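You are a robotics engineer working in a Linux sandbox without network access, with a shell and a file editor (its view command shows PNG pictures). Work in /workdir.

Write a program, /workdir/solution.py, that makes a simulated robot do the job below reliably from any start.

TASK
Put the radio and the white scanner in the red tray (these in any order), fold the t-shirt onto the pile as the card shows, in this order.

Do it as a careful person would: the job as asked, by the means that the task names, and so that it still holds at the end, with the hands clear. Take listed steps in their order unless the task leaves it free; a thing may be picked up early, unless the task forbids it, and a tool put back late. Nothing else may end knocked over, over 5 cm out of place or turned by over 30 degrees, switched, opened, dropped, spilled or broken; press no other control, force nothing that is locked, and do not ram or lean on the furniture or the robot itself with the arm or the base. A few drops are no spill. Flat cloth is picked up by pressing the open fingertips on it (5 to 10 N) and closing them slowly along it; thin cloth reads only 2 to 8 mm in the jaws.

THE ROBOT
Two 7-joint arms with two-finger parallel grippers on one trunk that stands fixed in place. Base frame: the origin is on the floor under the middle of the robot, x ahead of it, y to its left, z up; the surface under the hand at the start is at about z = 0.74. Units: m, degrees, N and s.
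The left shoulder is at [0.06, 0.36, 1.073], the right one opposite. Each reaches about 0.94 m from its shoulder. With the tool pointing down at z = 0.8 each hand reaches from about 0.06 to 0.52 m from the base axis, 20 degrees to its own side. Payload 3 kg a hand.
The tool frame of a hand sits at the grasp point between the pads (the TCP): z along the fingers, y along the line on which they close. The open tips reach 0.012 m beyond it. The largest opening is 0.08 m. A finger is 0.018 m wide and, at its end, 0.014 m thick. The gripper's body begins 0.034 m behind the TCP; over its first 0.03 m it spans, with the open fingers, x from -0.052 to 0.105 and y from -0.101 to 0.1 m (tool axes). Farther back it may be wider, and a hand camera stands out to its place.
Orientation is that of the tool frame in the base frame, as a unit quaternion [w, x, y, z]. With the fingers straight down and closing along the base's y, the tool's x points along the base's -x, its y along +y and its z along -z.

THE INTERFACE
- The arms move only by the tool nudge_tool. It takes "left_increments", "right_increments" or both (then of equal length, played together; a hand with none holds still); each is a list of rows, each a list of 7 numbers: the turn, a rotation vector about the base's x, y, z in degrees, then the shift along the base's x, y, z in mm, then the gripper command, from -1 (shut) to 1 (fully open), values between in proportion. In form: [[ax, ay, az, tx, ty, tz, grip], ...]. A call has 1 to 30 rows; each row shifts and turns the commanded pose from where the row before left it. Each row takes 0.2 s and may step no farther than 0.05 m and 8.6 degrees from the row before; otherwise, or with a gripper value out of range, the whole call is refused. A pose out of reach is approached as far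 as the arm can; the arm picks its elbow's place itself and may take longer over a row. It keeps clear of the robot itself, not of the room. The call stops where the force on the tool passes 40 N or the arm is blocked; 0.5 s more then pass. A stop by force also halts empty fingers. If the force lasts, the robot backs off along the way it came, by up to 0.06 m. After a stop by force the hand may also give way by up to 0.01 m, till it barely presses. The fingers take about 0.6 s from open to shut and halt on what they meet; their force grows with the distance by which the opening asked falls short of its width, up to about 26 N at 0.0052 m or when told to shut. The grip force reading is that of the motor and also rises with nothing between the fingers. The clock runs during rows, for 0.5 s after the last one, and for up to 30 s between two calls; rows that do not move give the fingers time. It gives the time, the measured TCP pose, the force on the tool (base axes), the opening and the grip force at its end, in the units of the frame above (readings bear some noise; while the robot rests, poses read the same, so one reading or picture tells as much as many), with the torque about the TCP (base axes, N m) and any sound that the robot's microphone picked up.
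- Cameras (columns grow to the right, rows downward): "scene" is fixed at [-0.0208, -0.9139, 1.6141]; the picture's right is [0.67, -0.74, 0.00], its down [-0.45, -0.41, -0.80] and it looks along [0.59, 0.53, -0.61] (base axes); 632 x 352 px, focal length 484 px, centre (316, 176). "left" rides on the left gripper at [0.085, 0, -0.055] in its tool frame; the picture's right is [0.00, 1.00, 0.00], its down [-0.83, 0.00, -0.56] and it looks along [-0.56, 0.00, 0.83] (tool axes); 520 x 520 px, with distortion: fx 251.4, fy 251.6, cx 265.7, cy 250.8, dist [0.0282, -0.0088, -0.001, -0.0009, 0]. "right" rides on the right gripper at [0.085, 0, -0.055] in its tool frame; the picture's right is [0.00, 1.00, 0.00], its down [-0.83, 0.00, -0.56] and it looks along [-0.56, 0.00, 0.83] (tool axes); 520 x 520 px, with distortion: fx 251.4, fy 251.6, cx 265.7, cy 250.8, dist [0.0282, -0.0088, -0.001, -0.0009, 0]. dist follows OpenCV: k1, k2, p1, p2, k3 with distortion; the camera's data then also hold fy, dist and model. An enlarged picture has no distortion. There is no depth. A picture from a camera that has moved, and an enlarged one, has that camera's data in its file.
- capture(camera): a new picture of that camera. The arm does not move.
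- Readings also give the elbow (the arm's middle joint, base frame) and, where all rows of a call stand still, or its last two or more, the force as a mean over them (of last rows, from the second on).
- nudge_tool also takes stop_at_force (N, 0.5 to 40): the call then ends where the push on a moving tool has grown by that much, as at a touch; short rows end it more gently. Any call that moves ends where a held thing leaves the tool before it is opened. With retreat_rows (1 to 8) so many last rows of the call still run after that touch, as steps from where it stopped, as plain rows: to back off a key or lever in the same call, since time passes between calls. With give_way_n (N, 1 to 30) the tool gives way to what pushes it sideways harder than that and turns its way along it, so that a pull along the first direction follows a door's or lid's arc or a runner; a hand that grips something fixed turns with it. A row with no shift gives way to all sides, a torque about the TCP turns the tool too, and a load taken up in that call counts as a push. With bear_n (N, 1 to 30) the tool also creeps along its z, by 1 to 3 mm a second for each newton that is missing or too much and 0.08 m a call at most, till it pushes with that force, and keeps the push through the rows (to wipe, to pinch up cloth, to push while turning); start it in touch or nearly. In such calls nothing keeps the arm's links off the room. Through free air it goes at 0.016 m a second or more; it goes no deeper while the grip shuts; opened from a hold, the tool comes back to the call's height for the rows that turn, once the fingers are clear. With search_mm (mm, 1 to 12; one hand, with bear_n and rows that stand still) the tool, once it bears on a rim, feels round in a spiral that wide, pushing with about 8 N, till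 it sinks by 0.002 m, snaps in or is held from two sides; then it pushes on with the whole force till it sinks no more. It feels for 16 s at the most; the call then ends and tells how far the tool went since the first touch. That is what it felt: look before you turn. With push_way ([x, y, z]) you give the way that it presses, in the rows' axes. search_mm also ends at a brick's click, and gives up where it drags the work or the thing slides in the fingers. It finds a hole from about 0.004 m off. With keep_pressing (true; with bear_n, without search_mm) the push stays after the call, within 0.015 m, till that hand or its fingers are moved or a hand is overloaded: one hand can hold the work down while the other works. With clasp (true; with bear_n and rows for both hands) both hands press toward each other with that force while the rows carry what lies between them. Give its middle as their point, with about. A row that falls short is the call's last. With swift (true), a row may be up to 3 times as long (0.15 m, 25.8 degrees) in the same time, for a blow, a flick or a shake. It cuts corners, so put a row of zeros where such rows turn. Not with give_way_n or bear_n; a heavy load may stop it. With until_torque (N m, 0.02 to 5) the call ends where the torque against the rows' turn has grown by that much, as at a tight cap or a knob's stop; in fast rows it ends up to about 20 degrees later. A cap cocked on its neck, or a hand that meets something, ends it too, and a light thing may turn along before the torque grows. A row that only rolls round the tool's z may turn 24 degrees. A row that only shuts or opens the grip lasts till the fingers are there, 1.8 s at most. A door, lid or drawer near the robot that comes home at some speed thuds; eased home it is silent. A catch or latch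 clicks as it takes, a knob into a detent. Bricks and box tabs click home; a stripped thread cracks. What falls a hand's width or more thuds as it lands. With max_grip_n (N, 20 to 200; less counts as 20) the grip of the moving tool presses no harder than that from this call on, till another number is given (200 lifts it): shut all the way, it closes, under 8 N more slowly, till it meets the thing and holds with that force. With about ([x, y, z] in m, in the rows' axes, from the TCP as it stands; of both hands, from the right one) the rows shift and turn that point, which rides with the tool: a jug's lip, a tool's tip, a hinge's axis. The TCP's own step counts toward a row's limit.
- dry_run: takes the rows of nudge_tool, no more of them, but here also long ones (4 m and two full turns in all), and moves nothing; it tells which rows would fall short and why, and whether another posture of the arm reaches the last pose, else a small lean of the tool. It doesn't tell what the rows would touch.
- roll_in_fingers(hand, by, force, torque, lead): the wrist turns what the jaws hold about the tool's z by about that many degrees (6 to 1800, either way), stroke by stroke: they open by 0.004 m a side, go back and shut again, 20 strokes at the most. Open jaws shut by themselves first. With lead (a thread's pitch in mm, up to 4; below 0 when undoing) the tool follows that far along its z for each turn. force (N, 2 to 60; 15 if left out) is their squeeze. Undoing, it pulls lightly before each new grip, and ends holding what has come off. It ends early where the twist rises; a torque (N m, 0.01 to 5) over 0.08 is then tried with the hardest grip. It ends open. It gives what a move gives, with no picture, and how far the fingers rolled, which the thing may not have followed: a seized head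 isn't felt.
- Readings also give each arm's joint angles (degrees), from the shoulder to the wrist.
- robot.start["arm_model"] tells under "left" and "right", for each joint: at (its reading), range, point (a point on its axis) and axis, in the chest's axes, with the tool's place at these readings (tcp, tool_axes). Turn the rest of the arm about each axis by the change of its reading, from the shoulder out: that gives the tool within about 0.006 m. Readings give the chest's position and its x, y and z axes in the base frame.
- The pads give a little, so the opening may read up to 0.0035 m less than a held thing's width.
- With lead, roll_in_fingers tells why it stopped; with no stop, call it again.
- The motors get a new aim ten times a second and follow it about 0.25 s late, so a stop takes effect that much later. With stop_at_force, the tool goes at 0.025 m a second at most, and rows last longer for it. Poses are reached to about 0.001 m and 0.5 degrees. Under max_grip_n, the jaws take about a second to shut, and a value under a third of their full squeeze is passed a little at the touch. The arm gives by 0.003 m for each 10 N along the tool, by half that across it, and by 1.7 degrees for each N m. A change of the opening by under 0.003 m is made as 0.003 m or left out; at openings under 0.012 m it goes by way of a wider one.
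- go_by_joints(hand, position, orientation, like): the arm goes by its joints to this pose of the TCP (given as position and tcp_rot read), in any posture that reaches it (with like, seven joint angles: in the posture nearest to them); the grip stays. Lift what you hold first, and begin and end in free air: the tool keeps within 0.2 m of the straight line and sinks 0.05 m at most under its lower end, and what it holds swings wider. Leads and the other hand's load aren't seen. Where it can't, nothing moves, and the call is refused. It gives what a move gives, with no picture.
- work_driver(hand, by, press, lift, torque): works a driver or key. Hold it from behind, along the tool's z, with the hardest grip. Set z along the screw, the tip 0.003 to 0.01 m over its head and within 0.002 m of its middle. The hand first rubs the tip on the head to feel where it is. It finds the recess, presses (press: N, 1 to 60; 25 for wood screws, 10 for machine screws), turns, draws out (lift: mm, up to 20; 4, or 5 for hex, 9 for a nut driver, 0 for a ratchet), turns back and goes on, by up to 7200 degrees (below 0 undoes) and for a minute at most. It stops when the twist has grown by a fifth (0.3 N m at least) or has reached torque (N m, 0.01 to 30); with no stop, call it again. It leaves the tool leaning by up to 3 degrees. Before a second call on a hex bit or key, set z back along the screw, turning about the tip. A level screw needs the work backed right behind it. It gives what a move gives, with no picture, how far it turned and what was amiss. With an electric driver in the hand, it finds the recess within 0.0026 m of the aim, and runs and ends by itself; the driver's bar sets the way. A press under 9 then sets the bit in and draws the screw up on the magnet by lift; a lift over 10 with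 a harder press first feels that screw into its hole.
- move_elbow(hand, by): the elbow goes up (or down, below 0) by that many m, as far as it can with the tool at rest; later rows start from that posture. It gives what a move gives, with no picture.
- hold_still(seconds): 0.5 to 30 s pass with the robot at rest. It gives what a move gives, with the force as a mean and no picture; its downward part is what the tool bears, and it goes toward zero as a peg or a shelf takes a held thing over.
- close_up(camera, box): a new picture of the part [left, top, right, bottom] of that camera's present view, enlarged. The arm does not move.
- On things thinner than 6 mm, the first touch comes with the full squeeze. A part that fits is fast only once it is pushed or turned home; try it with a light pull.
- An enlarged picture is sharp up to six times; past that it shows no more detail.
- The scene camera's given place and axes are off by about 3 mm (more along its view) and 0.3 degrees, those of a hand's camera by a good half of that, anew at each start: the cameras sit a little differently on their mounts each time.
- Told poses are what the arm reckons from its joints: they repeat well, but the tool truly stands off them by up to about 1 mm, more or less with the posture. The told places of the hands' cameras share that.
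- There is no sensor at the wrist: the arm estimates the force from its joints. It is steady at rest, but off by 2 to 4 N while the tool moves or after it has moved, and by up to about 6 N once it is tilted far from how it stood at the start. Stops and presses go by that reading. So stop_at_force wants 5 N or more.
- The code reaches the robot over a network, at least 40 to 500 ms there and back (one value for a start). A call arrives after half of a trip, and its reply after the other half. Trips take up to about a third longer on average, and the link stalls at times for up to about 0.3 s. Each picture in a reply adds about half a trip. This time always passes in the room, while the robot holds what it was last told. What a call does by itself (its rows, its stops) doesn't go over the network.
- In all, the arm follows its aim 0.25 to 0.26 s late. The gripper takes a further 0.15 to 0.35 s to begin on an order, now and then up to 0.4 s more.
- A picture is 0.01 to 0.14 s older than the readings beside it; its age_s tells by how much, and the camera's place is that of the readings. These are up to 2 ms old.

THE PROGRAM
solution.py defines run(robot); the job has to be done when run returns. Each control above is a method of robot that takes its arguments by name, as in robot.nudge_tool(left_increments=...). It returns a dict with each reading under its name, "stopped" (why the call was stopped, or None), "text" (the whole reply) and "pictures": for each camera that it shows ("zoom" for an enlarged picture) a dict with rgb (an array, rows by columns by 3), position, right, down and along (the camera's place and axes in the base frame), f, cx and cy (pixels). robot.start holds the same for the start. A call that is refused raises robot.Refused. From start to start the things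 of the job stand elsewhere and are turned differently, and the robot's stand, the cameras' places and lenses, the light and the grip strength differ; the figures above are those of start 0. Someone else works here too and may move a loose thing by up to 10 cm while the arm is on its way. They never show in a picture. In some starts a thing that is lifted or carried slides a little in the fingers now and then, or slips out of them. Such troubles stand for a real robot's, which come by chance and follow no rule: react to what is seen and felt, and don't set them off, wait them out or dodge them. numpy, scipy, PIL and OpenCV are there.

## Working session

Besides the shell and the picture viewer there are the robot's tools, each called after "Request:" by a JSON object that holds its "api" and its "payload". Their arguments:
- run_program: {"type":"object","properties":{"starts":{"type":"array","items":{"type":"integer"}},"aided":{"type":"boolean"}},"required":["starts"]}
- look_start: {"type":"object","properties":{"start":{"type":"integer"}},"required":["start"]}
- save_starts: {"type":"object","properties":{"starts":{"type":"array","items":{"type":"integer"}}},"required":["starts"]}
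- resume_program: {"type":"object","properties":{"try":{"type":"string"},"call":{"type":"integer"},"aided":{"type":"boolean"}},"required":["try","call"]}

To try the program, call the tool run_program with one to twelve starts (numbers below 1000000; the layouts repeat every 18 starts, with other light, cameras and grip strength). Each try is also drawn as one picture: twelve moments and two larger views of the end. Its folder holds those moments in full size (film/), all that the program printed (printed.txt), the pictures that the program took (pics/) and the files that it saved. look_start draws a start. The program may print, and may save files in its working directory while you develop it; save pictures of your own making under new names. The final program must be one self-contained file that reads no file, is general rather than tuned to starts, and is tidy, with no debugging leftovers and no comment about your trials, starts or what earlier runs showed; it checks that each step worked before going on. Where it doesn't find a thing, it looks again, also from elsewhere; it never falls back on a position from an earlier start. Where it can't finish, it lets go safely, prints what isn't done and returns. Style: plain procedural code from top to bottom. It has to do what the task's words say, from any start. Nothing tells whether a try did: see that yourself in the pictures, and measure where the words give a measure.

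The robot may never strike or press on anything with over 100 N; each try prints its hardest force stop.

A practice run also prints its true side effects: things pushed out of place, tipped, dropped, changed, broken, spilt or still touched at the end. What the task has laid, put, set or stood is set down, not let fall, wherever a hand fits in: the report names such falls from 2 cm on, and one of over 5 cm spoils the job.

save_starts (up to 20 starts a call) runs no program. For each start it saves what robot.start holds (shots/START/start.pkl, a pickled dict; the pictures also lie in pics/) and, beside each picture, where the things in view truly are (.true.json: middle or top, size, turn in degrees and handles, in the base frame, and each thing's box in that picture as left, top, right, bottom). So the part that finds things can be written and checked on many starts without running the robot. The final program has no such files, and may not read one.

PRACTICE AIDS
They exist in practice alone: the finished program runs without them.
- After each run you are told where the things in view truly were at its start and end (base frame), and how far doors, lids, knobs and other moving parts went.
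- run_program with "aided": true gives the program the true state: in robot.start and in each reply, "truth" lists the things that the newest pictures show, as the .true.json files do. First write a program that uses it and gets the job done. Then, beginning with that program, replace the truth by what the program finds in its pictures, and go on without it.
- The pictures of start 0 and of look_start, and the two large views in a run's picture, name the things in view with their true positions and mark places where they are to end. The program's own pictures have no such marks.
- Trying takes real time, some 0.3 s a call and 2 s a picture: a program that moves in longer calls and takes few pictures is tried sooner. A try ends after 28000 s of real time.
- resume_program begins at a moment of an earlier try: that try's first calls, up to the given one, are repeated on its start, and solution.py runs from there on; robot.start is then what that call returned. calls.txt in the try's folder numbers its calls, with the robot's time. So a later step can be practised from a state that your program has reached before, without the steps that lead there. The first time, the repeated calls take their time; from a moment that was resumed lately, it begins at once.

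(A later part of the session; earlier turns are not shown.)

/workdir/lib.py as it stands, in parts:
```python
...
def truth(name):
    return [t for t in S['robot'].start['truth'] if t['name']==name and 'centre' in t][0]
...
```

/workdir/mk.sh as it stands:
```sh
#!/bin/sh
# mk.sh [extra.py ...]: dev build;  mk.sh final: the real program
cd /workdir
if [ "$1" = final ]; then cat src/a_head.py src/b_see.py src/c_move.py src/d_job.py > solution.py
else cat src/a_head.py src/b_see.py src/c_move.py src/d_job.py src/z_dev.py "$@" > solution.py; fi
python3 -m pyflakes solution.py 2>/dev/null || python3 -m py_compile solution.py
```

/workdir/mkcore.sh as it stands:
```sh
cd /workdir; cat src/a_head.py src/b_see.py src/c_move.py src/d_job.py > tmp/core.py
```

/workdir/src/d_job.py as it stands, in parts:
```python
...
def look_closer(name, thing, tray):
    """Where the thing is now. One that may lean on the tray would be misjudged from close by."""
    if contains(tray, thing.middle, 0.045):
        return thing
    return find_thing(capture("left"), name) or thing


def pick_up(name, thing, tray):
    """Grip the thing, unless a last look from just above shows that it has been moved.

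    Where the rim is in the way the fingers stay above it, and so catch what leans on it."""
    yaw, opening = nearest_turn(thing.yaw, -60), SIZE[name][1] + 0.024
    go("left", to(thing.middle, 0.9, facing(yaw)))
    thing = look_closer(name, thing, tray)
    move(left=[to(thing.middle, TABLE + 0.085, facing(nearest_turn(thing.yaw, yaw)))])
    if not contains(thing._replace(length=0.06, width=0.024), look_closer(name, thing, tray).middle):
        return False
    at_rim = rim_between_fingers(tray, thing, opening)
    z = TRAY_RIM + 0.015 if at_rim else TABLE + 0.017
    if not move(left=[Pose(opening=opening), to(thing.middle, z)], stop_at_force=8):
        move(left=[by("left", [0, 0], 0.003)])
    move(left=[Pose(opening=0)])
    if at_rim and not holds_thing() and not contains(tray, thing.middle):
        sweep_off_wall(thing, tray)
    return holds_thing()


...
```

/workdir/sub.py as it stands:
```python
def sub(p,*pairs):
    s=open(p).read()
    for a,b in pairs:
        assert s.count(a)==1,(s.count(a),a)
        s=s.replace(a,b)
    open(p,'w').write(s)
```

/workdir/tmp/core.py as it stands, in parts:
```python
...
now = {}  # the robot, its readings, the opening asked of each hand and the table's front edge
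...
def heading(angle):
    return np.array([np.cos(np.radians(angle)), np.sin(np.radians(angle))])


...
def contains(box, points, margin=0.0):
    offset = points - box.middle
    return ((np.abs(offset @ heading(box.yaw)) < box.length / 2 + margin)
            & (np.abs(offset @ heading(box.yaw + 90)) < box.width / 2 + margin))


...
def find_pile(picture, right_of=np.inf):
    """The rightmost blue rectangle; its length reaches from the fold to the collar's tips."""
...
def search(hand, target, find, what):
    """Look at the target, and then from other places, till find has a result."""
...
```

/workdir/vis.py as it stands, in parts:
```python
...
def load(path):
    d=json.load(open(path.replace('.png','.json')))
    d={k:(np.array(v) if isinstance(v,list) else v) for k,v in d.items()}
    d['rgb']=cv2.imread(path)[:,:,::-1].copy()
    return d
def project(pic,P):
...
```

```bash
cd /workdir; python3 tmp/rim.py 047 2>&1 | cut -c1-150; grep -h "STOP" runs/047_start*/log.txt | grep -v "as was asked" | cut -c1-150 | head -12;  grep -h SHORT runs/047*/log.txt | head -5
```

```text
1333 path
   scanner [61, -72] z781 y-99 t0         hP               -> [56, -5] z755 y-90 t0      tray ([0, 0], 0.0)
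   scanner [81, -92] z771 y-90 t36        hP               -> [57, -9] z755 y-90 t0      tray ([0, 0], 0.0)
   scanner [55, -102] z769 y-106 t27      hP               -> [56, 1] z755 y-91 t0       tray ([0, 0], 0.0)
   scanner [67, -100] z769 y-80 t28       P                -> [58, 5] z755 y-87 t0       tray ([0, 0], 0.0)
   radio   [-48, -43] z773 y-91 t20       P                -> [-57, -4] z757 y-91 t0     tray ([0, 0], 0.0)
   radio   [-65, -121] z764 y-89 t24      P                -> [-58, -14] z757 y-90 t0    tray ([0, 0], 0.0)
   radio   [-71, -107] z767 y-100 t29     rP               -> [-61, 1] z757 y-92 t0      tray ([0, 0], 0.0)
   radio   [-43, -46] z774 y-90 t21       rP               -> [-57, -1] z757 y-90 t0     tray ([0, 0], 0.0)
1334 harsh
   radio   [-53, -119] z764 y-92 t25      P                -> [-56, -11] z757 y-90 t0    tray ([0, 0], 0.0)
   radio   [-61, -35] z757 y-2 t0         hx               -> [-61, -35] z757 y-2 t0     tray ([0, 0], 0.0)
     SKIP hx hx hx hx 
     SKIP hx hx hx hx hx hx hx 
   scanner [60, -117] z751 y-90 t0        rx P             -> [59, 5] z755 y-90 t0       tray ([0, 0], 0.0)
   scanner [107, -55] z781 y-110 t0       hP               -> [59, 2] z755 y-90 t0       tray ([0, 0], 0.0)
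   scanner [59, -101] z768 y-93 t28       P                -> [58, 1] z755 y-88 t0       tray ([0, 0], 0.0)
   scanner [56, -39] z755 y9 t0           hx               -> [56, -39] z755 y9 t0       tray ([0, 0], 0.0)
1335 wall
   radio   [47, -128] z753 y-7 t0         hdx P            -> [58, -2] z757 y-90 t0      tray ([0, 0], 0.0)
   radio   [-110, -114] z753 y1 t0        hdx P            -> [-57, -4] z757 y-91 t0     tray ([2, 0], 0.0)
   radio   [-171, -37] z753 y-65 t0       hdx P            -> [-57, -6] z757 y-90 t0     tray ([2, 0], 0.0)
   radio   [29, -126] z753 y11 t0         hdx rP sP        -> [57, -3] z757 y-90 t0      tray ([2, 0], 0.0)
   scanner [7, -117] z751 y-1 t0          hdx P            -> [-56, -2] z755 y-90 t0     tray ([2, 0], 0.0)
   scanner [-17, -116] z751 y-22 t0       hdx P            -> [-57, -1] z755 y-90 t0     tray ([2, 0], 0.0)
   scanner [-159, -26] z751 y-92 t0       hdx P            -> [-57, 3] z755 y-90 t0      tray ([2, 0], 0.0)
   scanner [-153, 2] z751 y-90 t0         hdx hdx P        -> [-59, 2] z755 y-91 t0      tray ([2, 0], 0.0)
1336 harsh
   scanner [106, -39] z781 y-90 t0        hP s             -> [54, -23] z765 y-100 t90   tray ([0, 0], 0.0)
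   scanner [141, -35] z780 y1 t90         hrP              -> [58, -12] z765 y-90 t90    tray ([0, 0], 0.0)
   scanner [109, -100] z778 y-90 t90      rP               -> [60, -21] z765 y-90 t90    tray ([0, 0], 0.0)
   scanner [85, -114] z761 y-3 t90        hP               -> [59, 5] z765 y-90 t90      tray ([0, 0], 0.0)
   radio   [-28, -35] z757 y179 t0                         -> [-28, -35] z757 y179 t0    tray ([0, 0], 0.0)
     SKIP hx hx hx 
     SKIP hx hx hx hx hx hx 
     SKIP hx hx hx hx hx hx hx hx hx 
1337 path
   scanner [61, -107] z767 y-101 t25      P                -> [61, 5] z755 y-87 t0       tray ([0, 0], 0.0)
   scanner [54, -37] z769 y-88 t22        P                -> [58, -5] z755 y-92 t0      tray ([0, 0], 0.0)
   scanner [56, -101] z768 y-87 t28       P                -> [58, 0] z755 y-86 t0       tray ([0, 0], 0.0)
   scanner [71, -109] z767 y-83 t26       P                -> [59, -3] z755 y-86 t0      tray ([0, 0], 0.0)
   radio   [-63, -109] z766 y-88 t29      rP               -> [-55, -12] z757 y-90 t0    tray ([0, 0], 0.0)
   radio   [-58, -108] z767 y-106 t28     hP P             -> [-57, 0] z757 y-91 t0      tray ([0, 0], 0.0)
   radio   [-62, -121] z764 y-89 t24      P P              -> [-55, -4] z757 y-89 t0     tray ([0, 0], 0.0)
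   radio   [-55, -110] z766 y-87 t29      P                -> [-56, -14] z757 y-89 t0    tray ([0, 0], 0.0)
1341 path
   scanner [-63, -41] z769 y90 t23        hP               -> [-57, -2] z755 y90 t0      tray ([0, 0], 0.0)
   scanner [-36, -16] z755 y54 t0                          -> [-36, -16] z755 y54 t0     tray ([0, 0], 0.0)
   scanner [-62, -118] z751 y80 t0        rx P             -> [-59, 4] z755 y90 t0       tray ([0, 0], 0.0)
   scanner [-58, -30] z755 y90 t0                          -> [-58, -30] z755 y90 t0     tray ([0, 0], 0.0)
   radio   [56, -86] z778 y90 t33         hP               -> [57, -6] z757 y90 t0       tray ([0, 0], 0.0)
   radio   [59, -87] z778 y90 t33         hP shP           -> [59, 0] z757 y88 t0        tray ([0, 1], 0.0)
   radio   [58, -81] z782 y90 t40         hP               -> [59, -7] z757 y88 t0       tray ([0, 1], 0.0)
   radio   [50, -97] z774 y106 t24        rP shP           -> [57, 1] z757 y89 t0        tray ([3, 0], 0.0)
1345 path
   scanner [61, -105] z767 y-95 t27       P                -> [58, -6] z755 y-90 t0      tray ([0, 0], 0.0)
   scanner [63, -92] z771 y-90 t36        hP               -> [57, -7] z755 y-89 t0      tray ([0, 0], 0.0)
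   scanner [62, -35] z768 y-84 t22        rP               -> [59, 1] z755 y-94 t0       tray ([0, 0], 0.0)
   scanner [54, -93] z771 y-90 t35        hP               -> [58, -6] z755 y-90 t0      tray ([0, 0], 0.0)
   radio   [-58, -82] z783 y-93 t0        hP               -> [-56, -8] z757 y-92 t0     tray ([0, 0], 0.0)
   radio   [-76, -35] z773 y-77 t20       hP               -> [-56, -3] z757 y-90 t0     tray ([0, 0], 0.0)
   radio   [-52, -84] z783 y-75 t0        hP               -> [-57, -7] z757 y-92 t0     tray ([0, 0], 0.0)
   radio   [-54, -13] z757 y-122 t0                        -> [-54, -13] z757 y-122 t0   tray ([0, 0], 0.0)
184 main:978/stow:552            t=336/288 l [0.707 0.13  0.819] F[-1.6, -0.5, -0.1] o0.0032 STOP stopped in row 2 (left hand): the held thing left th
 37 main:978/stow:552            t=62/53 l [0.529 0.405 0.828] F[0.0, 0.3, -0.3] o0.0032 STOP stopped in row 4 (left hand): the held thing left the to
109 main:975                     t=178/154 l [0.411 0.26  0.797] F[1.1, 1.2, -0.3] o0.0256 STOP stopped in row 4 (left hand): the held thing left the 
181 main:978/stow:552            t=289/253 l [0.527 0.34  0.828] F[-0.2, -0.1, -0.1] o0.0000 STOP stopped in row 4 (left hand): the held thing left th
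248 main:978/stow:552            t=401/366 l [0.53  0.313 0.808] F[0.7, 0.7, 1.6] o0.0185 STOP stopped in row 4 (left hand): the held thing left the t
```

```bash
cd /workdir; python3 - <<'EOF'
from sub import sub
sub('src/d_job.py',('''    if not contains(thing._replace(length=0.06, width=0.024), look_closer(name, thing, tray).middle):
''','''    seen = look_closer(name, thing, tray)
    if not contains(thing._replace(length=0.06, width=0.024), seen.middle):
'''))
EOF
sh mkcore.sh; cat > tmp/pb.py <<'EOF'
import sys,glob,json,re
sys.path.insert(0,'tmp'); sys.path.insert(0,'.')
import core as C
from vis import *
ims=[]
for d in sorted(glob.glob('runs/036_start*'))[:3]:
    log=open(d+'/log.txt').read(); L=[l for l in log.split('\n') if ' PIC ' in l]
    F=sorted(f for f in glob.glob(d+'/pics/*.png') if not f.split('/')[-1].startswith('000'))[-len(L):]
    C.now['table_edge']=float(re.search(r'find_table_edge\(\) -> ([\d.]+)',log)[1])
    T=[json.loads(l) for l in open(d+'/truth.txt')]
    f,l=[(f,l) for f,l in zip(F,L) if 'PIC right' in l][0]; p=load(f); pile=C.find_pile(p)
    S=[t for k,t in T if t['name'].startswith('folded') and k==int(l.split()[0])]
    print(pile,S)
    res=0.0008; a,b=C.heading(pile.yaw),C.heading(pile.yaw+90)
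    U,W=np.meshgrid(np.arange(.225,-.225,-res),np.arange(.2,-.2,-res),indexing='ij'); XY=pile.middle+U[...,None]*a+W[...,None]*b
    uv=project(p,np.dstack([XY,np.full(U.shape,0.772)])).astype(np.float32)
    im=cv2.remap(p['rgb'][:,:,::-1],uv[...,0],uv[...,1],cv2.INTER_CUBIC).copy()
    px=lambda q:(int((.2-(q-pile.middle)@b)/res),int((.225-(q-pile.middle)@a)/res))
    def box(c,yaw,Ln,Wd,col): cv2.polylines(im,[np.array([px(c+C.heading(yaw)*Ln/2*i+C.heading(yaw+90)*Wd/2*j) for i,j in ((1,1),(1,-1),(-1,-1),(-1,1))])],True,col,1)
    box(*pile,(0,0,255))
    for t,col in zip(S,((0,255,0),(0,200,255))): box(np.array(t['centre'][:2]),t['yaw']+90,t['size'][1],t['size'][0],col)
    ims.append(im)
cv2.imwrite('tmp/a.png',np.hstack(ims))
EOF
python3 tmp/pb.py
```

```text
Box(middle=array([ 0.51318885, -0.56569785]), yaw=np.float64(-1.7232305545970708), length=np.float64(0.3496311512608827), width=0.27214187450518373) []
Box(middle=array([ 0.44218117, -0.62839806]), yaw=np.float64(7.216821681083317), length=np.float64(0.3496821941280831), width=0.273001842706374) []
Box(middle=array([ 0.51944272, -0.54035169]), yaw=np.float64(-6.383873614501549), length=np.float64(0.3503857735869129), width=0.2718230563891089) []
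```

```bash
cd /workdir; sed -i "s/S=\[t for k,t in T if t\['name'\].startswith('folded') and k==int(l.split()\[0\])\]/S=[t for k,t in T if t['name'].startswith('folded')][:2]; print([k for k,t in T if t['name'].startswith('folded')])/" tmp/pb.py; python3 tmp/pb.py | cut -c1-600
```

```text
[3, 3, 5, 5, 7, 7, 9, 9, 18, 18, 20, 20, 22, 22, 24, 24, 33, 33, 35, 35, 121, 121, 122, 122]
Box(middle=array([ 0.51318885, -0.56569785]), yaw=np.float64(-1.7232305545970708), length=np.float64(0.3496311512608827), width=0.27214187450518373) [{'name': 'folded blue t-shirt', 'centre': [0.516, -0.564, 0.769], 'size': [0.286, 0.372, 0.02], 'yaw': -92.0, 'tilt': 0, 'foot_top_z': [0.76, 0.779]}, {'name': 'folded blue t-shirt', 'centre': [0.533, -0.564, 0.749], 'size': [0.286, 0.372, 0.02], 'yaw': -95.0, 'tilt': 0, 'foot_top_z': [0.736, 0.762]}]
[3, 3, 5, 5, 7, 7, 9, 9, 18, 18, 20, 20, 22, 22, 24, 24, 33, 33, 35, 35, 125, 125, 126, 126]
Box(middle=array([ 0.44218117, -0.62839806]), yaw=np.float64(7.216821681083317), length=np.float64(0.3496821941280831), width=0.273001842706374) [{'name': 'folded blue t-shirt', 'centre': [0.449, -0.623, 0.769], 'size': [0.286, 0.372, 0.02], 'yaw': -82.0, 'tilt': 0, 'foot_top_z': [0.76, 0.779]}, {'name': 'folded blue t-shirt', 'centre': [0.463, -0.609, 0.749], 'size': [0.286, 0.372, 0.02], 'yaw': -85.0, 'tilt': 0, 'foot_top_z': [0.736, 0.762]}]
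[3, 3, 5, 5, 7, 7, 9, 9, 18, 18, 20, 20, 22, 22, 24, 24, 33, 33, 35, 35, 126, 126, 127, 127]
Box(middle=array([ 0.51944272, -0.54035169]), yaw=np.float64(-6.383873614501549), length=np.float64(0.3503857735869129), width=0.2718230563891089) [{'name': 'folded blue t-shirt', 'centre': [0.519, -0.539, 0.769], 'size': [0.286, 0.372, 0.02], 'yaw': -96.0, 'tilt': 0, 'foot_top_z': [0.76, 0.779]}, {'name': 'folded blue t-shirt', 'centre': [0.536, -0.541, 0.749], 'size': [0.286, 0.372, 0.02], 'yaw': -99.0, 'tilt': 0, 'foot_top_z': [0.736, 0.762]}]
```

View /workdir/tmp/a.png

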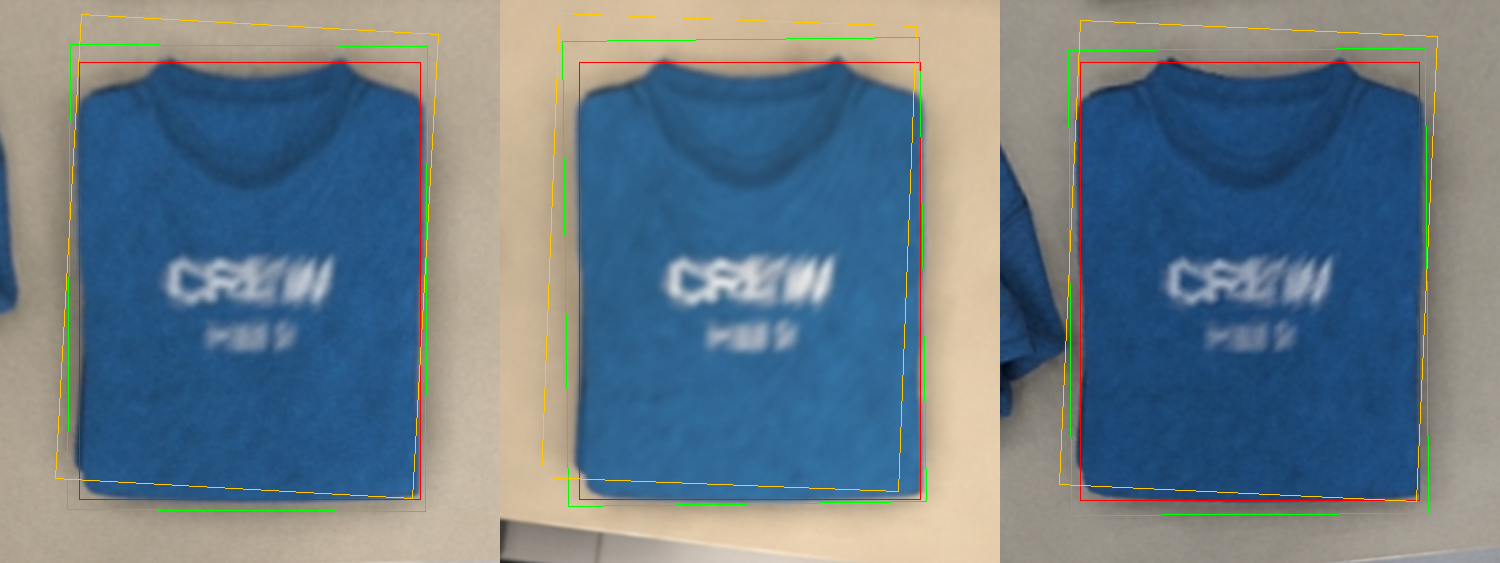

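```bash
cd /workdir; ./mk.sh final; cp solution.py tmp/final_v4.py; cat tk.py; python3 tk.py tmp/a.png runs/039_start1038 runs/039_start1040 runs/039_start1052 runs/041_start1212 runs/041_start1221
```

```text
import sys,glob
sys.path.insert(0,'tmp'); import core as C
from vis import *
# tk.py out dirs : packet before turn-over / after turn-over / after tuck
ims=[]; res=0.0013
for d in sys.argv[2:]:
    d='runs/'+d
    C.now.pop('table_edge',None); C.now['table_edge']=e=C.find_table_edge(load(sorted(glob.glob(d+'/pics/*_left.png'))[1]))
    F=sorted(glob.glob(d+'/pics/*_right.png')); P=[p for p in map(load,F[-10:]) if p['position'][2]>1.1]
    def area(p):
        v,s=C.top_view(p,0.76); return (C.is_blue(v)&s&(C.GRID[...,0]<e+0.62)&(C.GRID[...,0]>e-0.05)&(C.GRID[...,1]<0.2)).sum()*4e-6
    i=max(j for j,p in enumerate(P) if area(p)>0.14); pile=C.find_pile(P[i]) or C.find_pile(P[i],C.GRID[C.find_shirt(P[i-2],C.find_pile(P[i-1]),0.75)][:,1].min()-0.012); col=[]
    for p,mid,yaw,z in ((P[i-3],C.box_around(C.find_shirt(P[i-3],C.find_pile(P[i-1]))).middle+[0,-0.14],-90,0.745),(P[i-2],C.box_around(C.find_shirt(P[i-2],C.find_pile(P[i-1]))).middle,-90,0.75),(P[i+1],pile.middle,pile.yaw,.787)):
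        a,b=C.heading(yaw),C.heading(yaw+90)
        U,W=np.meshgrid(np.arange(.205,-.205,-res),np.arange(.175,-.175,-res),indexing='ij'); XY=mid+U[...,None]*a+W[...,None]*b
        uv=project(p,np.dstack([XY,np.full(U.shape,z)])).astype(np.float32)
        im=cv2.remap(p['rgb'][:,:,::-1],uv[...,0],uv[...,1],cv2.INTER_CUBIC).astype(np.float32)
        col.append((im*185/np.median(im[200:260,80:200,0])).clip(0,255).astype(np.uint8))
    cv2.putText(col[0],d[5:],(5,14),0,0.5,(0,0,200),1); ims.append(np.vstack(col))
cv2.imwrite(sys.argv[1],np.hstack(ims))Traceback (most recent call last):
  File "/workdir/tk.py", line 8, in <module>
    C.now.pop('table_edge',None); C.now['table_edge']=e=C.find_table_edge(load(sorted(glob.glob(d+'/pics/*_left.png'))[1]))
                                                                               ~~~~~~~~~~~~~~~~~~~~~~~~~~~~~~~~~~~~~~~^^^
IndexError: list index out of range
```

View /workdir/tmp/a.png

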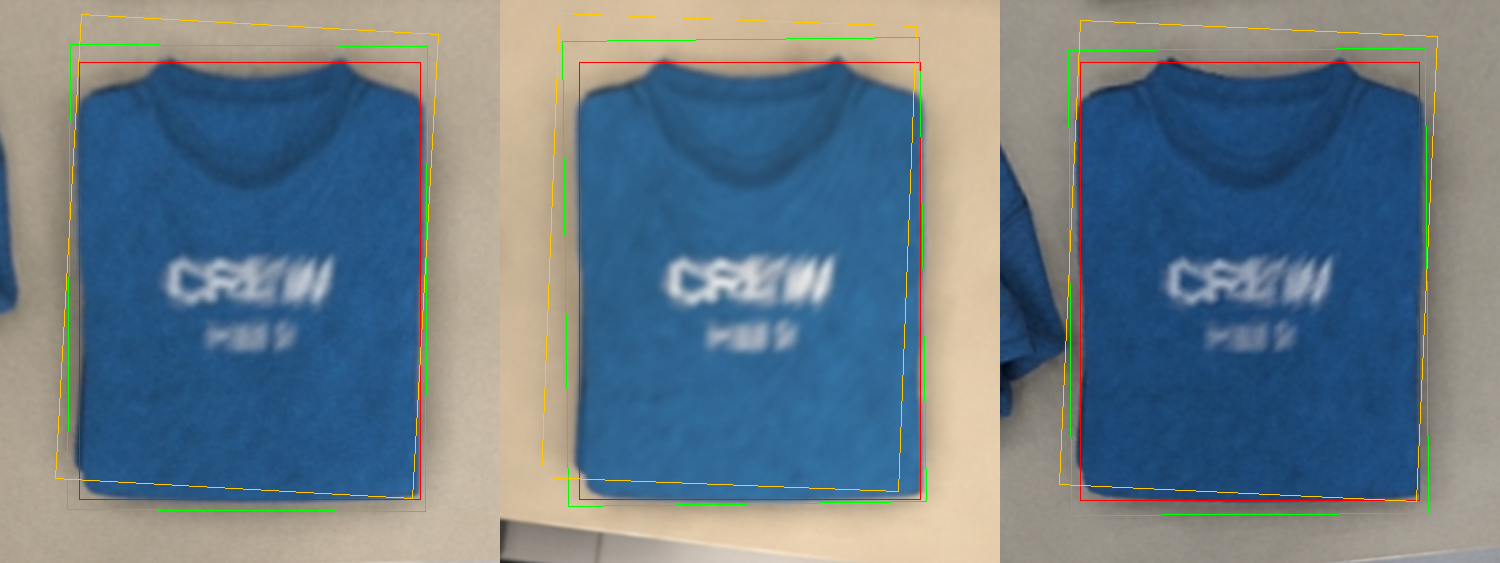

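```bash
cd /workdir && ls && diff solution.py tmp/final_v4.py && echo same && wc solution.py && ls runs | tail -30
```

```text
__pycache__
chk.py
cstat.py
exp.py
exp011.py
fin.py
hemc.py
lib.py
met.py
mk.sh
mkcore.sh
neck.py
osheet.py
pics
runs
see.py
sheet.py
shots
skew.py
solution.py
src
st.py
stage.py
start0
sub.py
tk.py
tmp
vis.py
vtest.py
same
  886  5346 41508 solution.py
043_start1302
043_start1303
043_start1304
043_start1305
043_start1306
043_start1307
044_start1310
044_start1311
044_start1312
044_start1313
044_start1314
044_start1315
044_start1316
044_start1317
045_start1310
045_start1311
046_start1319
046_start1320
046_start1321
046_start1322
046_start1323
046_start1327
046_start1331
047_start1333
047_start1334
047_start1335
047_start1336
047_start1337
047_start1341
047_start1345
```

```bash
cd /workdir && sed -n 1,330p solution.py
```

```text
"""Put the radio and the scanner in the red tray, then fold the t-shirt onto its pile.

The shirt is spread face down across the table, its sides are folded in and its hem
is folded up. Turning it over takes both hands and the left one cannot reach the
pile, so the pile is slid nearer for that step and then slid back to its place.

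Lengths are in metres and angles in degrees, in the base frame.
"""

from collections import namedtuple

import cv2
import numpy as np
from scipy.spatial.transform import Rotation
from scipy.stats import theilslopes

TABLE = 0.74
TABLE_DEPTH = 0.7
TABLE_COLOUR = np.float32([152, 141, 124])
TRAY_RIM = TABLE + 0.03
PILE_TOP = TABLE + 0.039
SHOULDER = {"left": np.array([0.06, 0.36]), "right": np.array([0.06, -0.36])}
ASIDE = {"left": np.array([0.45, 0.45]), "right": np.array([0.5, -0.5])}
EASY_POSTURE = [0, 0, 0, 100, 0, 60, 0]
OPEN = 0.08

# Length, width and height of the two loose things.
SIZE = {"radio": (0.099, 0.048, 0.026), "scanner": (0.076, 0.042, 0.022)}

# The shirt is held by a hem corner and by the sleeve on the same side. These are the
# distances of the two holds from its middle line, and from each other along it.
HEM_HOLD_OUT = 0.223
SLEEVE_HOLD_OUT = 0.275
HOLDS_APART = 0.55
BODY_WIDTH = 0.48
SHIRT_LENGTH = 0.675

# The folded sides give a little at the hem when the shirt is turned over, so each is
# folded in by this much more there.
TAPER = 0.007

# Both hands can work on a folded shirt that ends within these limits.
FOLD_MAX_X = 0.722
FOLD_MAX_Y = 0.14

# Pictures are resampled onto this grid, as if taken from straight above.
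CELL = 0.002
GRID = np.stack(np.meshgrid(np.arange(0.1, 1.15, CELL), np.arange(-1.1, 0.75, CELL),
                            indexing="ij"), -1)

Box = namedtuple("Box", "middle yaw length width")
Line = namedtuple("Line", "outward offset")
Corner = namedtuple("Corner", "tip ahead behind")
Pose = namedtuple("Pose", "at turn opening", defaults=(None, None, None))  # None: as it was

now = {}  # the robot, its readings, the opening asked of each hand and the table's front edge


class Failed(Exception):
    """A step did not work and cannot be tried again."""


# ---------------------------------------------------------------- geometry

def heading(angle):
    return np.array([np.cos(np.radians(angle)), np.sin(np.radians(angle))])


def bearing(vector):
    return np.degrees(np.arctan2(vector[1], vector[0]))


def length(vector):
    return float(np.linalg.norm(vector))


def nearest_turn(angle, wanted, period=180):
    """The angle, give or take whole periods, that is nearest to the wanted one."""
    return wanted + (angle - wanted + period / 2) % period - period / 2


def meet(first, second, first_inset=0.0, second_inset=0.0):
    """The point that lies so far inside each of two edges."""
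    return np.linalg.solve([heading(first.outward), heading(second.outward)],
                           [first.offset - first_inset, second.offset - second_inset])


def contains(box, points, margin=0.0):
    offset = points - box.middle
    return ((np.abs(offset @ heading(box.yaw)) < box.length / 2 + margin)
            & (np.abs(offset @ heading(box.yaw + 90)) < box.width / 2 + margin))


# ---------------------------------------------------------------- seeing

def top_view(picture, z):
    """A hand camera's picture on the grid at height z, and which cells it shows.

    Its colours are balanced so that the table always looks the same."""
    rays = np.dstack([GRID, np.full(GRID.shape[:2], z)]) - picture["position"]
    depth = np.maximum(rays @ picture["along"], 1e-3)
    x, y = rays @ picture["right"] / depth, rays @ picture["down"] / depth
    k1, k2, p1, p2, k3 = picture["dist"]
    r2 = np.minimum(x * x + y * y, 2.5)
    gain = 1 + k1 * r2 + k2 * r2 ** 2 + k3 * r2 ** 3
    x, y = (x * gain + 2 * p1 * x * y + p2 * (r2 + 2 * x * x),
            y * gain + 2 * p2 * x * y + p1 * (r2 + 2 * y * y))
    column = (picture["f"] * x + picture["cx"]).astype(np.float32)
    row = (picture["fy"] * y + picture["cy"]).astype(np.float32)
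    rgb = np.asarray(picture["rgb"], np.float32)
    view = cv2.remap(rgb, column, row, cv2.INTER_LINEAR, borderMode=cv2.BORDER_REPLICATE)
    clear_of_fingers = (y < 0.21) | ((np.abs(x) < 0.25) & (y < 0.65))
    shown = (column > 0) & (column < rgb.shape[1] - 1) & (row > 0) & clear_of_fingers
    view = cv2.GaussianBlur(view, (0, 0), 0.8)
    inward = GRID[..., 0] - now.get("table_edge", 0.4)
    table = shown & (inward > 0) & (inward < 0.55) & (np.abs(excess(view, 2, 0) + 0.05) < 0.25)
    return view * TABLE_COLOUR / np.median(view[table], axis=0) if table.any() else view, shown


def excess(view, channel, other):
    return (view[..., channel] - view[..., other]) / (view[..., channel] + view[..., other] + 10)


def is_blue(view):
    return excess(view, 2, 0) > 0.17


def is_red(view):
    return (excess(view, 0, 1) > 0.3) & (excess(view, 1, 2) < 0.2)


def patches(mask, least_area, smooth=3):
    """The connected parts of a mask, without specks, thin spurs and holes."""
    outlines = cv2.findContours(mask.astype(np.uint8), cv2.RETR_EXTERNAL, cv2.CHAIN_APPROX_NONE)[0]
    filled = cv2.drawContours(np.zeros(mask.shape, np.uint8), outlines, -1, 1, cv2.FILLED)
    filled = cv2.morphologyEx(filled, cv2.MORPH_OPEN, np.ones((smooth, smooth), np.uint8))
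    count, labels, stats, _ = cv2.connectedComponentsWithStats(filled)
    return [labels == i for i in range(1, count)
            if stats[i, cv2.CC_STAT_AREA] * CELL ** 2 > least_area]


def seen_whole(patch, shown):
    return not (cv2.dilate(patch.astype(np.uint8), np.ones((5, 5), np.uint8)) & ~shown).any()


def box_around(patch):
    middle, (a, b), angle = cv2.minAreaRect(GRID[patch].astype(np.float32))
    yaw = nearest_turn(angle if a > b else angle + 90, 0)
    return Box(np.array(middle), yaw, max(a, b) + CELL / 2, min(a, b) + CELL / 2)


def outline_side(points, outward):
    """The outermost points on one side, as distances across and along that direction."""
    across = np.floor(points @ heading(outward + 90) / (2 * CELL)).astype(int)
    bins, which = np.unique(across, return_inverse=True)
    outermost = np.full(len(bins), -np.inf)
    np.maximum.at(outermost, which, points @ heading(outward))
    return (bins + 0.5) * 2 * CELL, outermost + CELL / 2


def edge(points, outward, skip=0.15):
    """The straight line through one side of a patch, skipping that share at each end."""
    across, out = outline_side(points, outward)
    keep = slice(int(len(out) * skip), int(len(out) * (1 - skip)))
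    across, out = across[keep], out[keep]
    slope = theilslopes(out, across)[0]
    miss = np.abs(out - slope * across - np.median(out - slope * across))
    good = miss < max(0.004, 1.5 * np.median(miss))
    slope, offset = np.polyfit(across[good], out[good], 1)
    return Line(outward - np.degrees(np.arctan(slope)), offset / np.hypot(1, slope))


def end_part(points, outward, depth):
    out = points @ heading(outward)
    return points[out > out.max() - depth]


def corner(patch, outward):
    """The outermost corner of a patch and the directions of its two sides, or None.

    The side called ahead is the one that follows the corner anticlockwise."""
    cells = max(cv2.findContours(patch.astype(np.uint8), cv2.RETR_EXTERNAL,
                                 cv2.CHAIN_APPROX_NONE)[0], key=len)[:, 0]
    outline = GRID[cells[:, 1], cells[:, 0]]
    outline = np.roll(outline, -np.argmax(outline @ heading(outward)), axis=0)
    sides = []
    for run_of_cells in (outline[1:60], outline[:-60:-1]):
        reach = np.linalg.norm(run_of_cells - outline[0], axis=1)
        points = run_of_cells[(reach > 0.015) & (reach < 0.09)]
        middle = points.mean(0)
        _, spread, axes = np.linalg.svd(points - middle, full_matrices=False)
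        if spread[1] > 0.2 * spread[0]:
            return None
        sides.append((middle, axes[0] * np.sign(axes[0] @ (middle - outline[0]))))
    (start, ahead), (other_start, behind) = sides
    if abs(ahead @ behind) > 0.6:
        return None
    tip = start + ahead * np.linalg.solve(np.array([ahead, -behind]).T, other_start - start)[0]
    return Corner(tip, ahead, behind)


def find_table_edge(picture):
    """The x of the table's front edge: the farthest step in colour across the near view."""
    view, shown = top_view(picture, TABLE)
    near_colour = cv2.dilate((is_blue(view) | is_red(view)).astype(np.uint8), np.ones((11, 11)))
    plain = shown & (near_colour == 0)
    change = np.abs(view[6:] - view[:-6]).sum(-1)
    strength = np.array([np.median(row[both]) if both.sum() > 120 else 0
                         for row, both in zip(change, plain[6:] & plain[:-6])])
    x = GRID[3:-3, 0, 0]
    steps = x[(strength > 25) & (x < 0.55)]
    if not len(steps):
        return None
    peak = np.abs(x - steps.max() + 0.006) < 0.011
    return np.average(x[peak], weights=strength[peak])


def find_tray(picture):
    view, shown = top_view(picture, TABLE + 0.025)
    for patch in patches(is_red(view) & shown, 0.02):
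        box = box_around(patch)
        if seen_whole(patch, shown) and box.length < 0.32:
            return box
    return None


def find_thing(picture, name):
    """The radio is a dark block with a green display, the scanner a white one with a yellow key.

    Tipped over, it hides its label; it is then known from high above by its shade and size."""
    long, wide, high = SIZE[name]
    view, shown = top_view(picture, TABLE + 0.55 * high)
    on_table = np.abs(GRID[..., 0] - now["table_edge"] - TABLE_DEPTH / 2) < TABLE_DEPTH / 2 - 0.015
    plain = shown & on_table & ~is_blue(view) & ~is_red(view)
    value = view[..., 0 if name == "radio" else 2]
    total, weight = (cv2.blur(np.float32(v), (151, 151)) for v in (value * plain, plain))
    ground = np.where(plain, value, total / np.maximum(weight, 1e-3))
    light = value / np.maximum(cv2.medianBlur(ground.clip(0, 255).astype(np.uint8), 91), 1)
    yellow = plain & (excess(view, 1, 2) > 0.25)
    green = plain & (excess(view, 1, 0) > 0.018) & (light > 0.4)
    if name == "radio":
        label, bodies = green, [(light < level) & ~yellow for level in (0.45, 0.55, 0.65)]
    else:
        label, bodies = yellow, [light > level for level in (1.3, 1.15, 1.05)]
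    best, least = None, 0.04
    for body in bodies:
        mask = cv2.morphologyEx(np.uint8((body | label) & plain), cv2.MORPH_CLOSE, np.ones((3, 3)))
        for patch in patches(mask, 0.7 * long * high):
            box = box_around(patch)
            misfit = abs(box.length - long) + abs(box.width - wide)
            if not 0.03 < label[patch].mean() < 0.5:
                if picture["position"][2] < 1.1 or bodies[0][patch].mean() < 0.6:
                    continue
                misfit = 0.02 + abs(box.length - long) + max(0, box.width - wide, high - box.width)
            if misfit < least and seen_whole(patch, shown):
                best, least = box, misfit
    return best


def find_pile(picture, right_of=np.inf):
    """The rightmost blue rectangle; its length reaches from the fold to the collar's tips."""
    view, shown = top_view(picture, PILE_TOP - 0.007)
    found = patches(is_blue(view) & shown & (GRID[..., 1] < right_of), 0.06)
    for patch in sorted(found, key=lambda p: GRID[p][:, 1].mean()):
        points, box = GRID[patch], box_around(patch)
        if not seen_whole(patch, shown) or len(points) * CELL ** 2 < 0.8 * box.length * box.width:
            continue
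        yaw = np.mean([edge(points, box.yaw + side).outward - side for side in (90, 180, 270)])
        left, near, right = (edge(points, yaw + side) for side in (90, 180, 270))
        long = (points @ heading(yaw)).max() - meet(near, left) @ heading(yaw)
        ends = meet(near, left, long / 2), meet(near, right, long / 2)
        return Box(np.mean(ends, 0), yaw, long, length(ends[0] - ends[1]))
    return None


def find_shirt(picture, pile, z=TABLE + 0.003):
    """The largest blue patch beside the pile, if all of it is in view."""
    view, shown = top_view(picture, z)
    beside = (GRID - pile.middle) @ heading(pile.yaw + 90) > pile.width / 2 + 0.012
    found = patches(is_blue(view) & shown & beside, 0.06)
    patch = max(found, key=np.sum) if found else None
    return patch if found and seen_whole(patch, shown) else None


def find_on_pile(picture, pile):
    """The outline of the pile with the shirt on top of it."""
    view, shown = top_view(picture, PILE_TOP + 0.008)
    for patch in patches(is_blue(view) & shown, 0.06):
        if seen_whole(patch, shown) and contains(pile, GRID[patch].mean(0)):
            return patch
    return None


# ---------------------------------------------------------------- moving

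def position(hand):
    return np.array(now["readings"][hand + "_position"])


def rotation(hand):
    return Rotation.from_quat(np.roll(now["readings"][hand + "_tcp_rot"], -1))


def holds_cloth(hand, thickness=0.0008):
    return thickness < now["readings"][hand + "_opening"] < 0.025


def facing(yaw=0, lean=0, toward=0):
    """Fingers down and turned by yaw, with their tips leaning toward a direction."""
    tilt = Rotation.from_rotvec(np.append(heading(toward - 90), 0) * np.radians(lean))
    return tilt * Rotation.from_euler("z", yaw, degrees=True) * Rotation.from_quat([0, 1, 0, 0])


def to(xy, z, turn=None, opening=None):
    return Pose(np.array([xy[0], xy[1], z]), turn, opening)


def by(hand, xy, z, turn=None, opening=None):
    return Pose(position(hand) + [xy[0], xy[1], z], turn, opening)


def blend(first, second, share):
    return Rotation.from_rotvec((second * first.inv()).as_rotvec() * share) * first


def present_pose(hand):
    return Pose(position(hand), rotation(hand), now["opening"][hand])


def poses_between(start, goal, stride):
```

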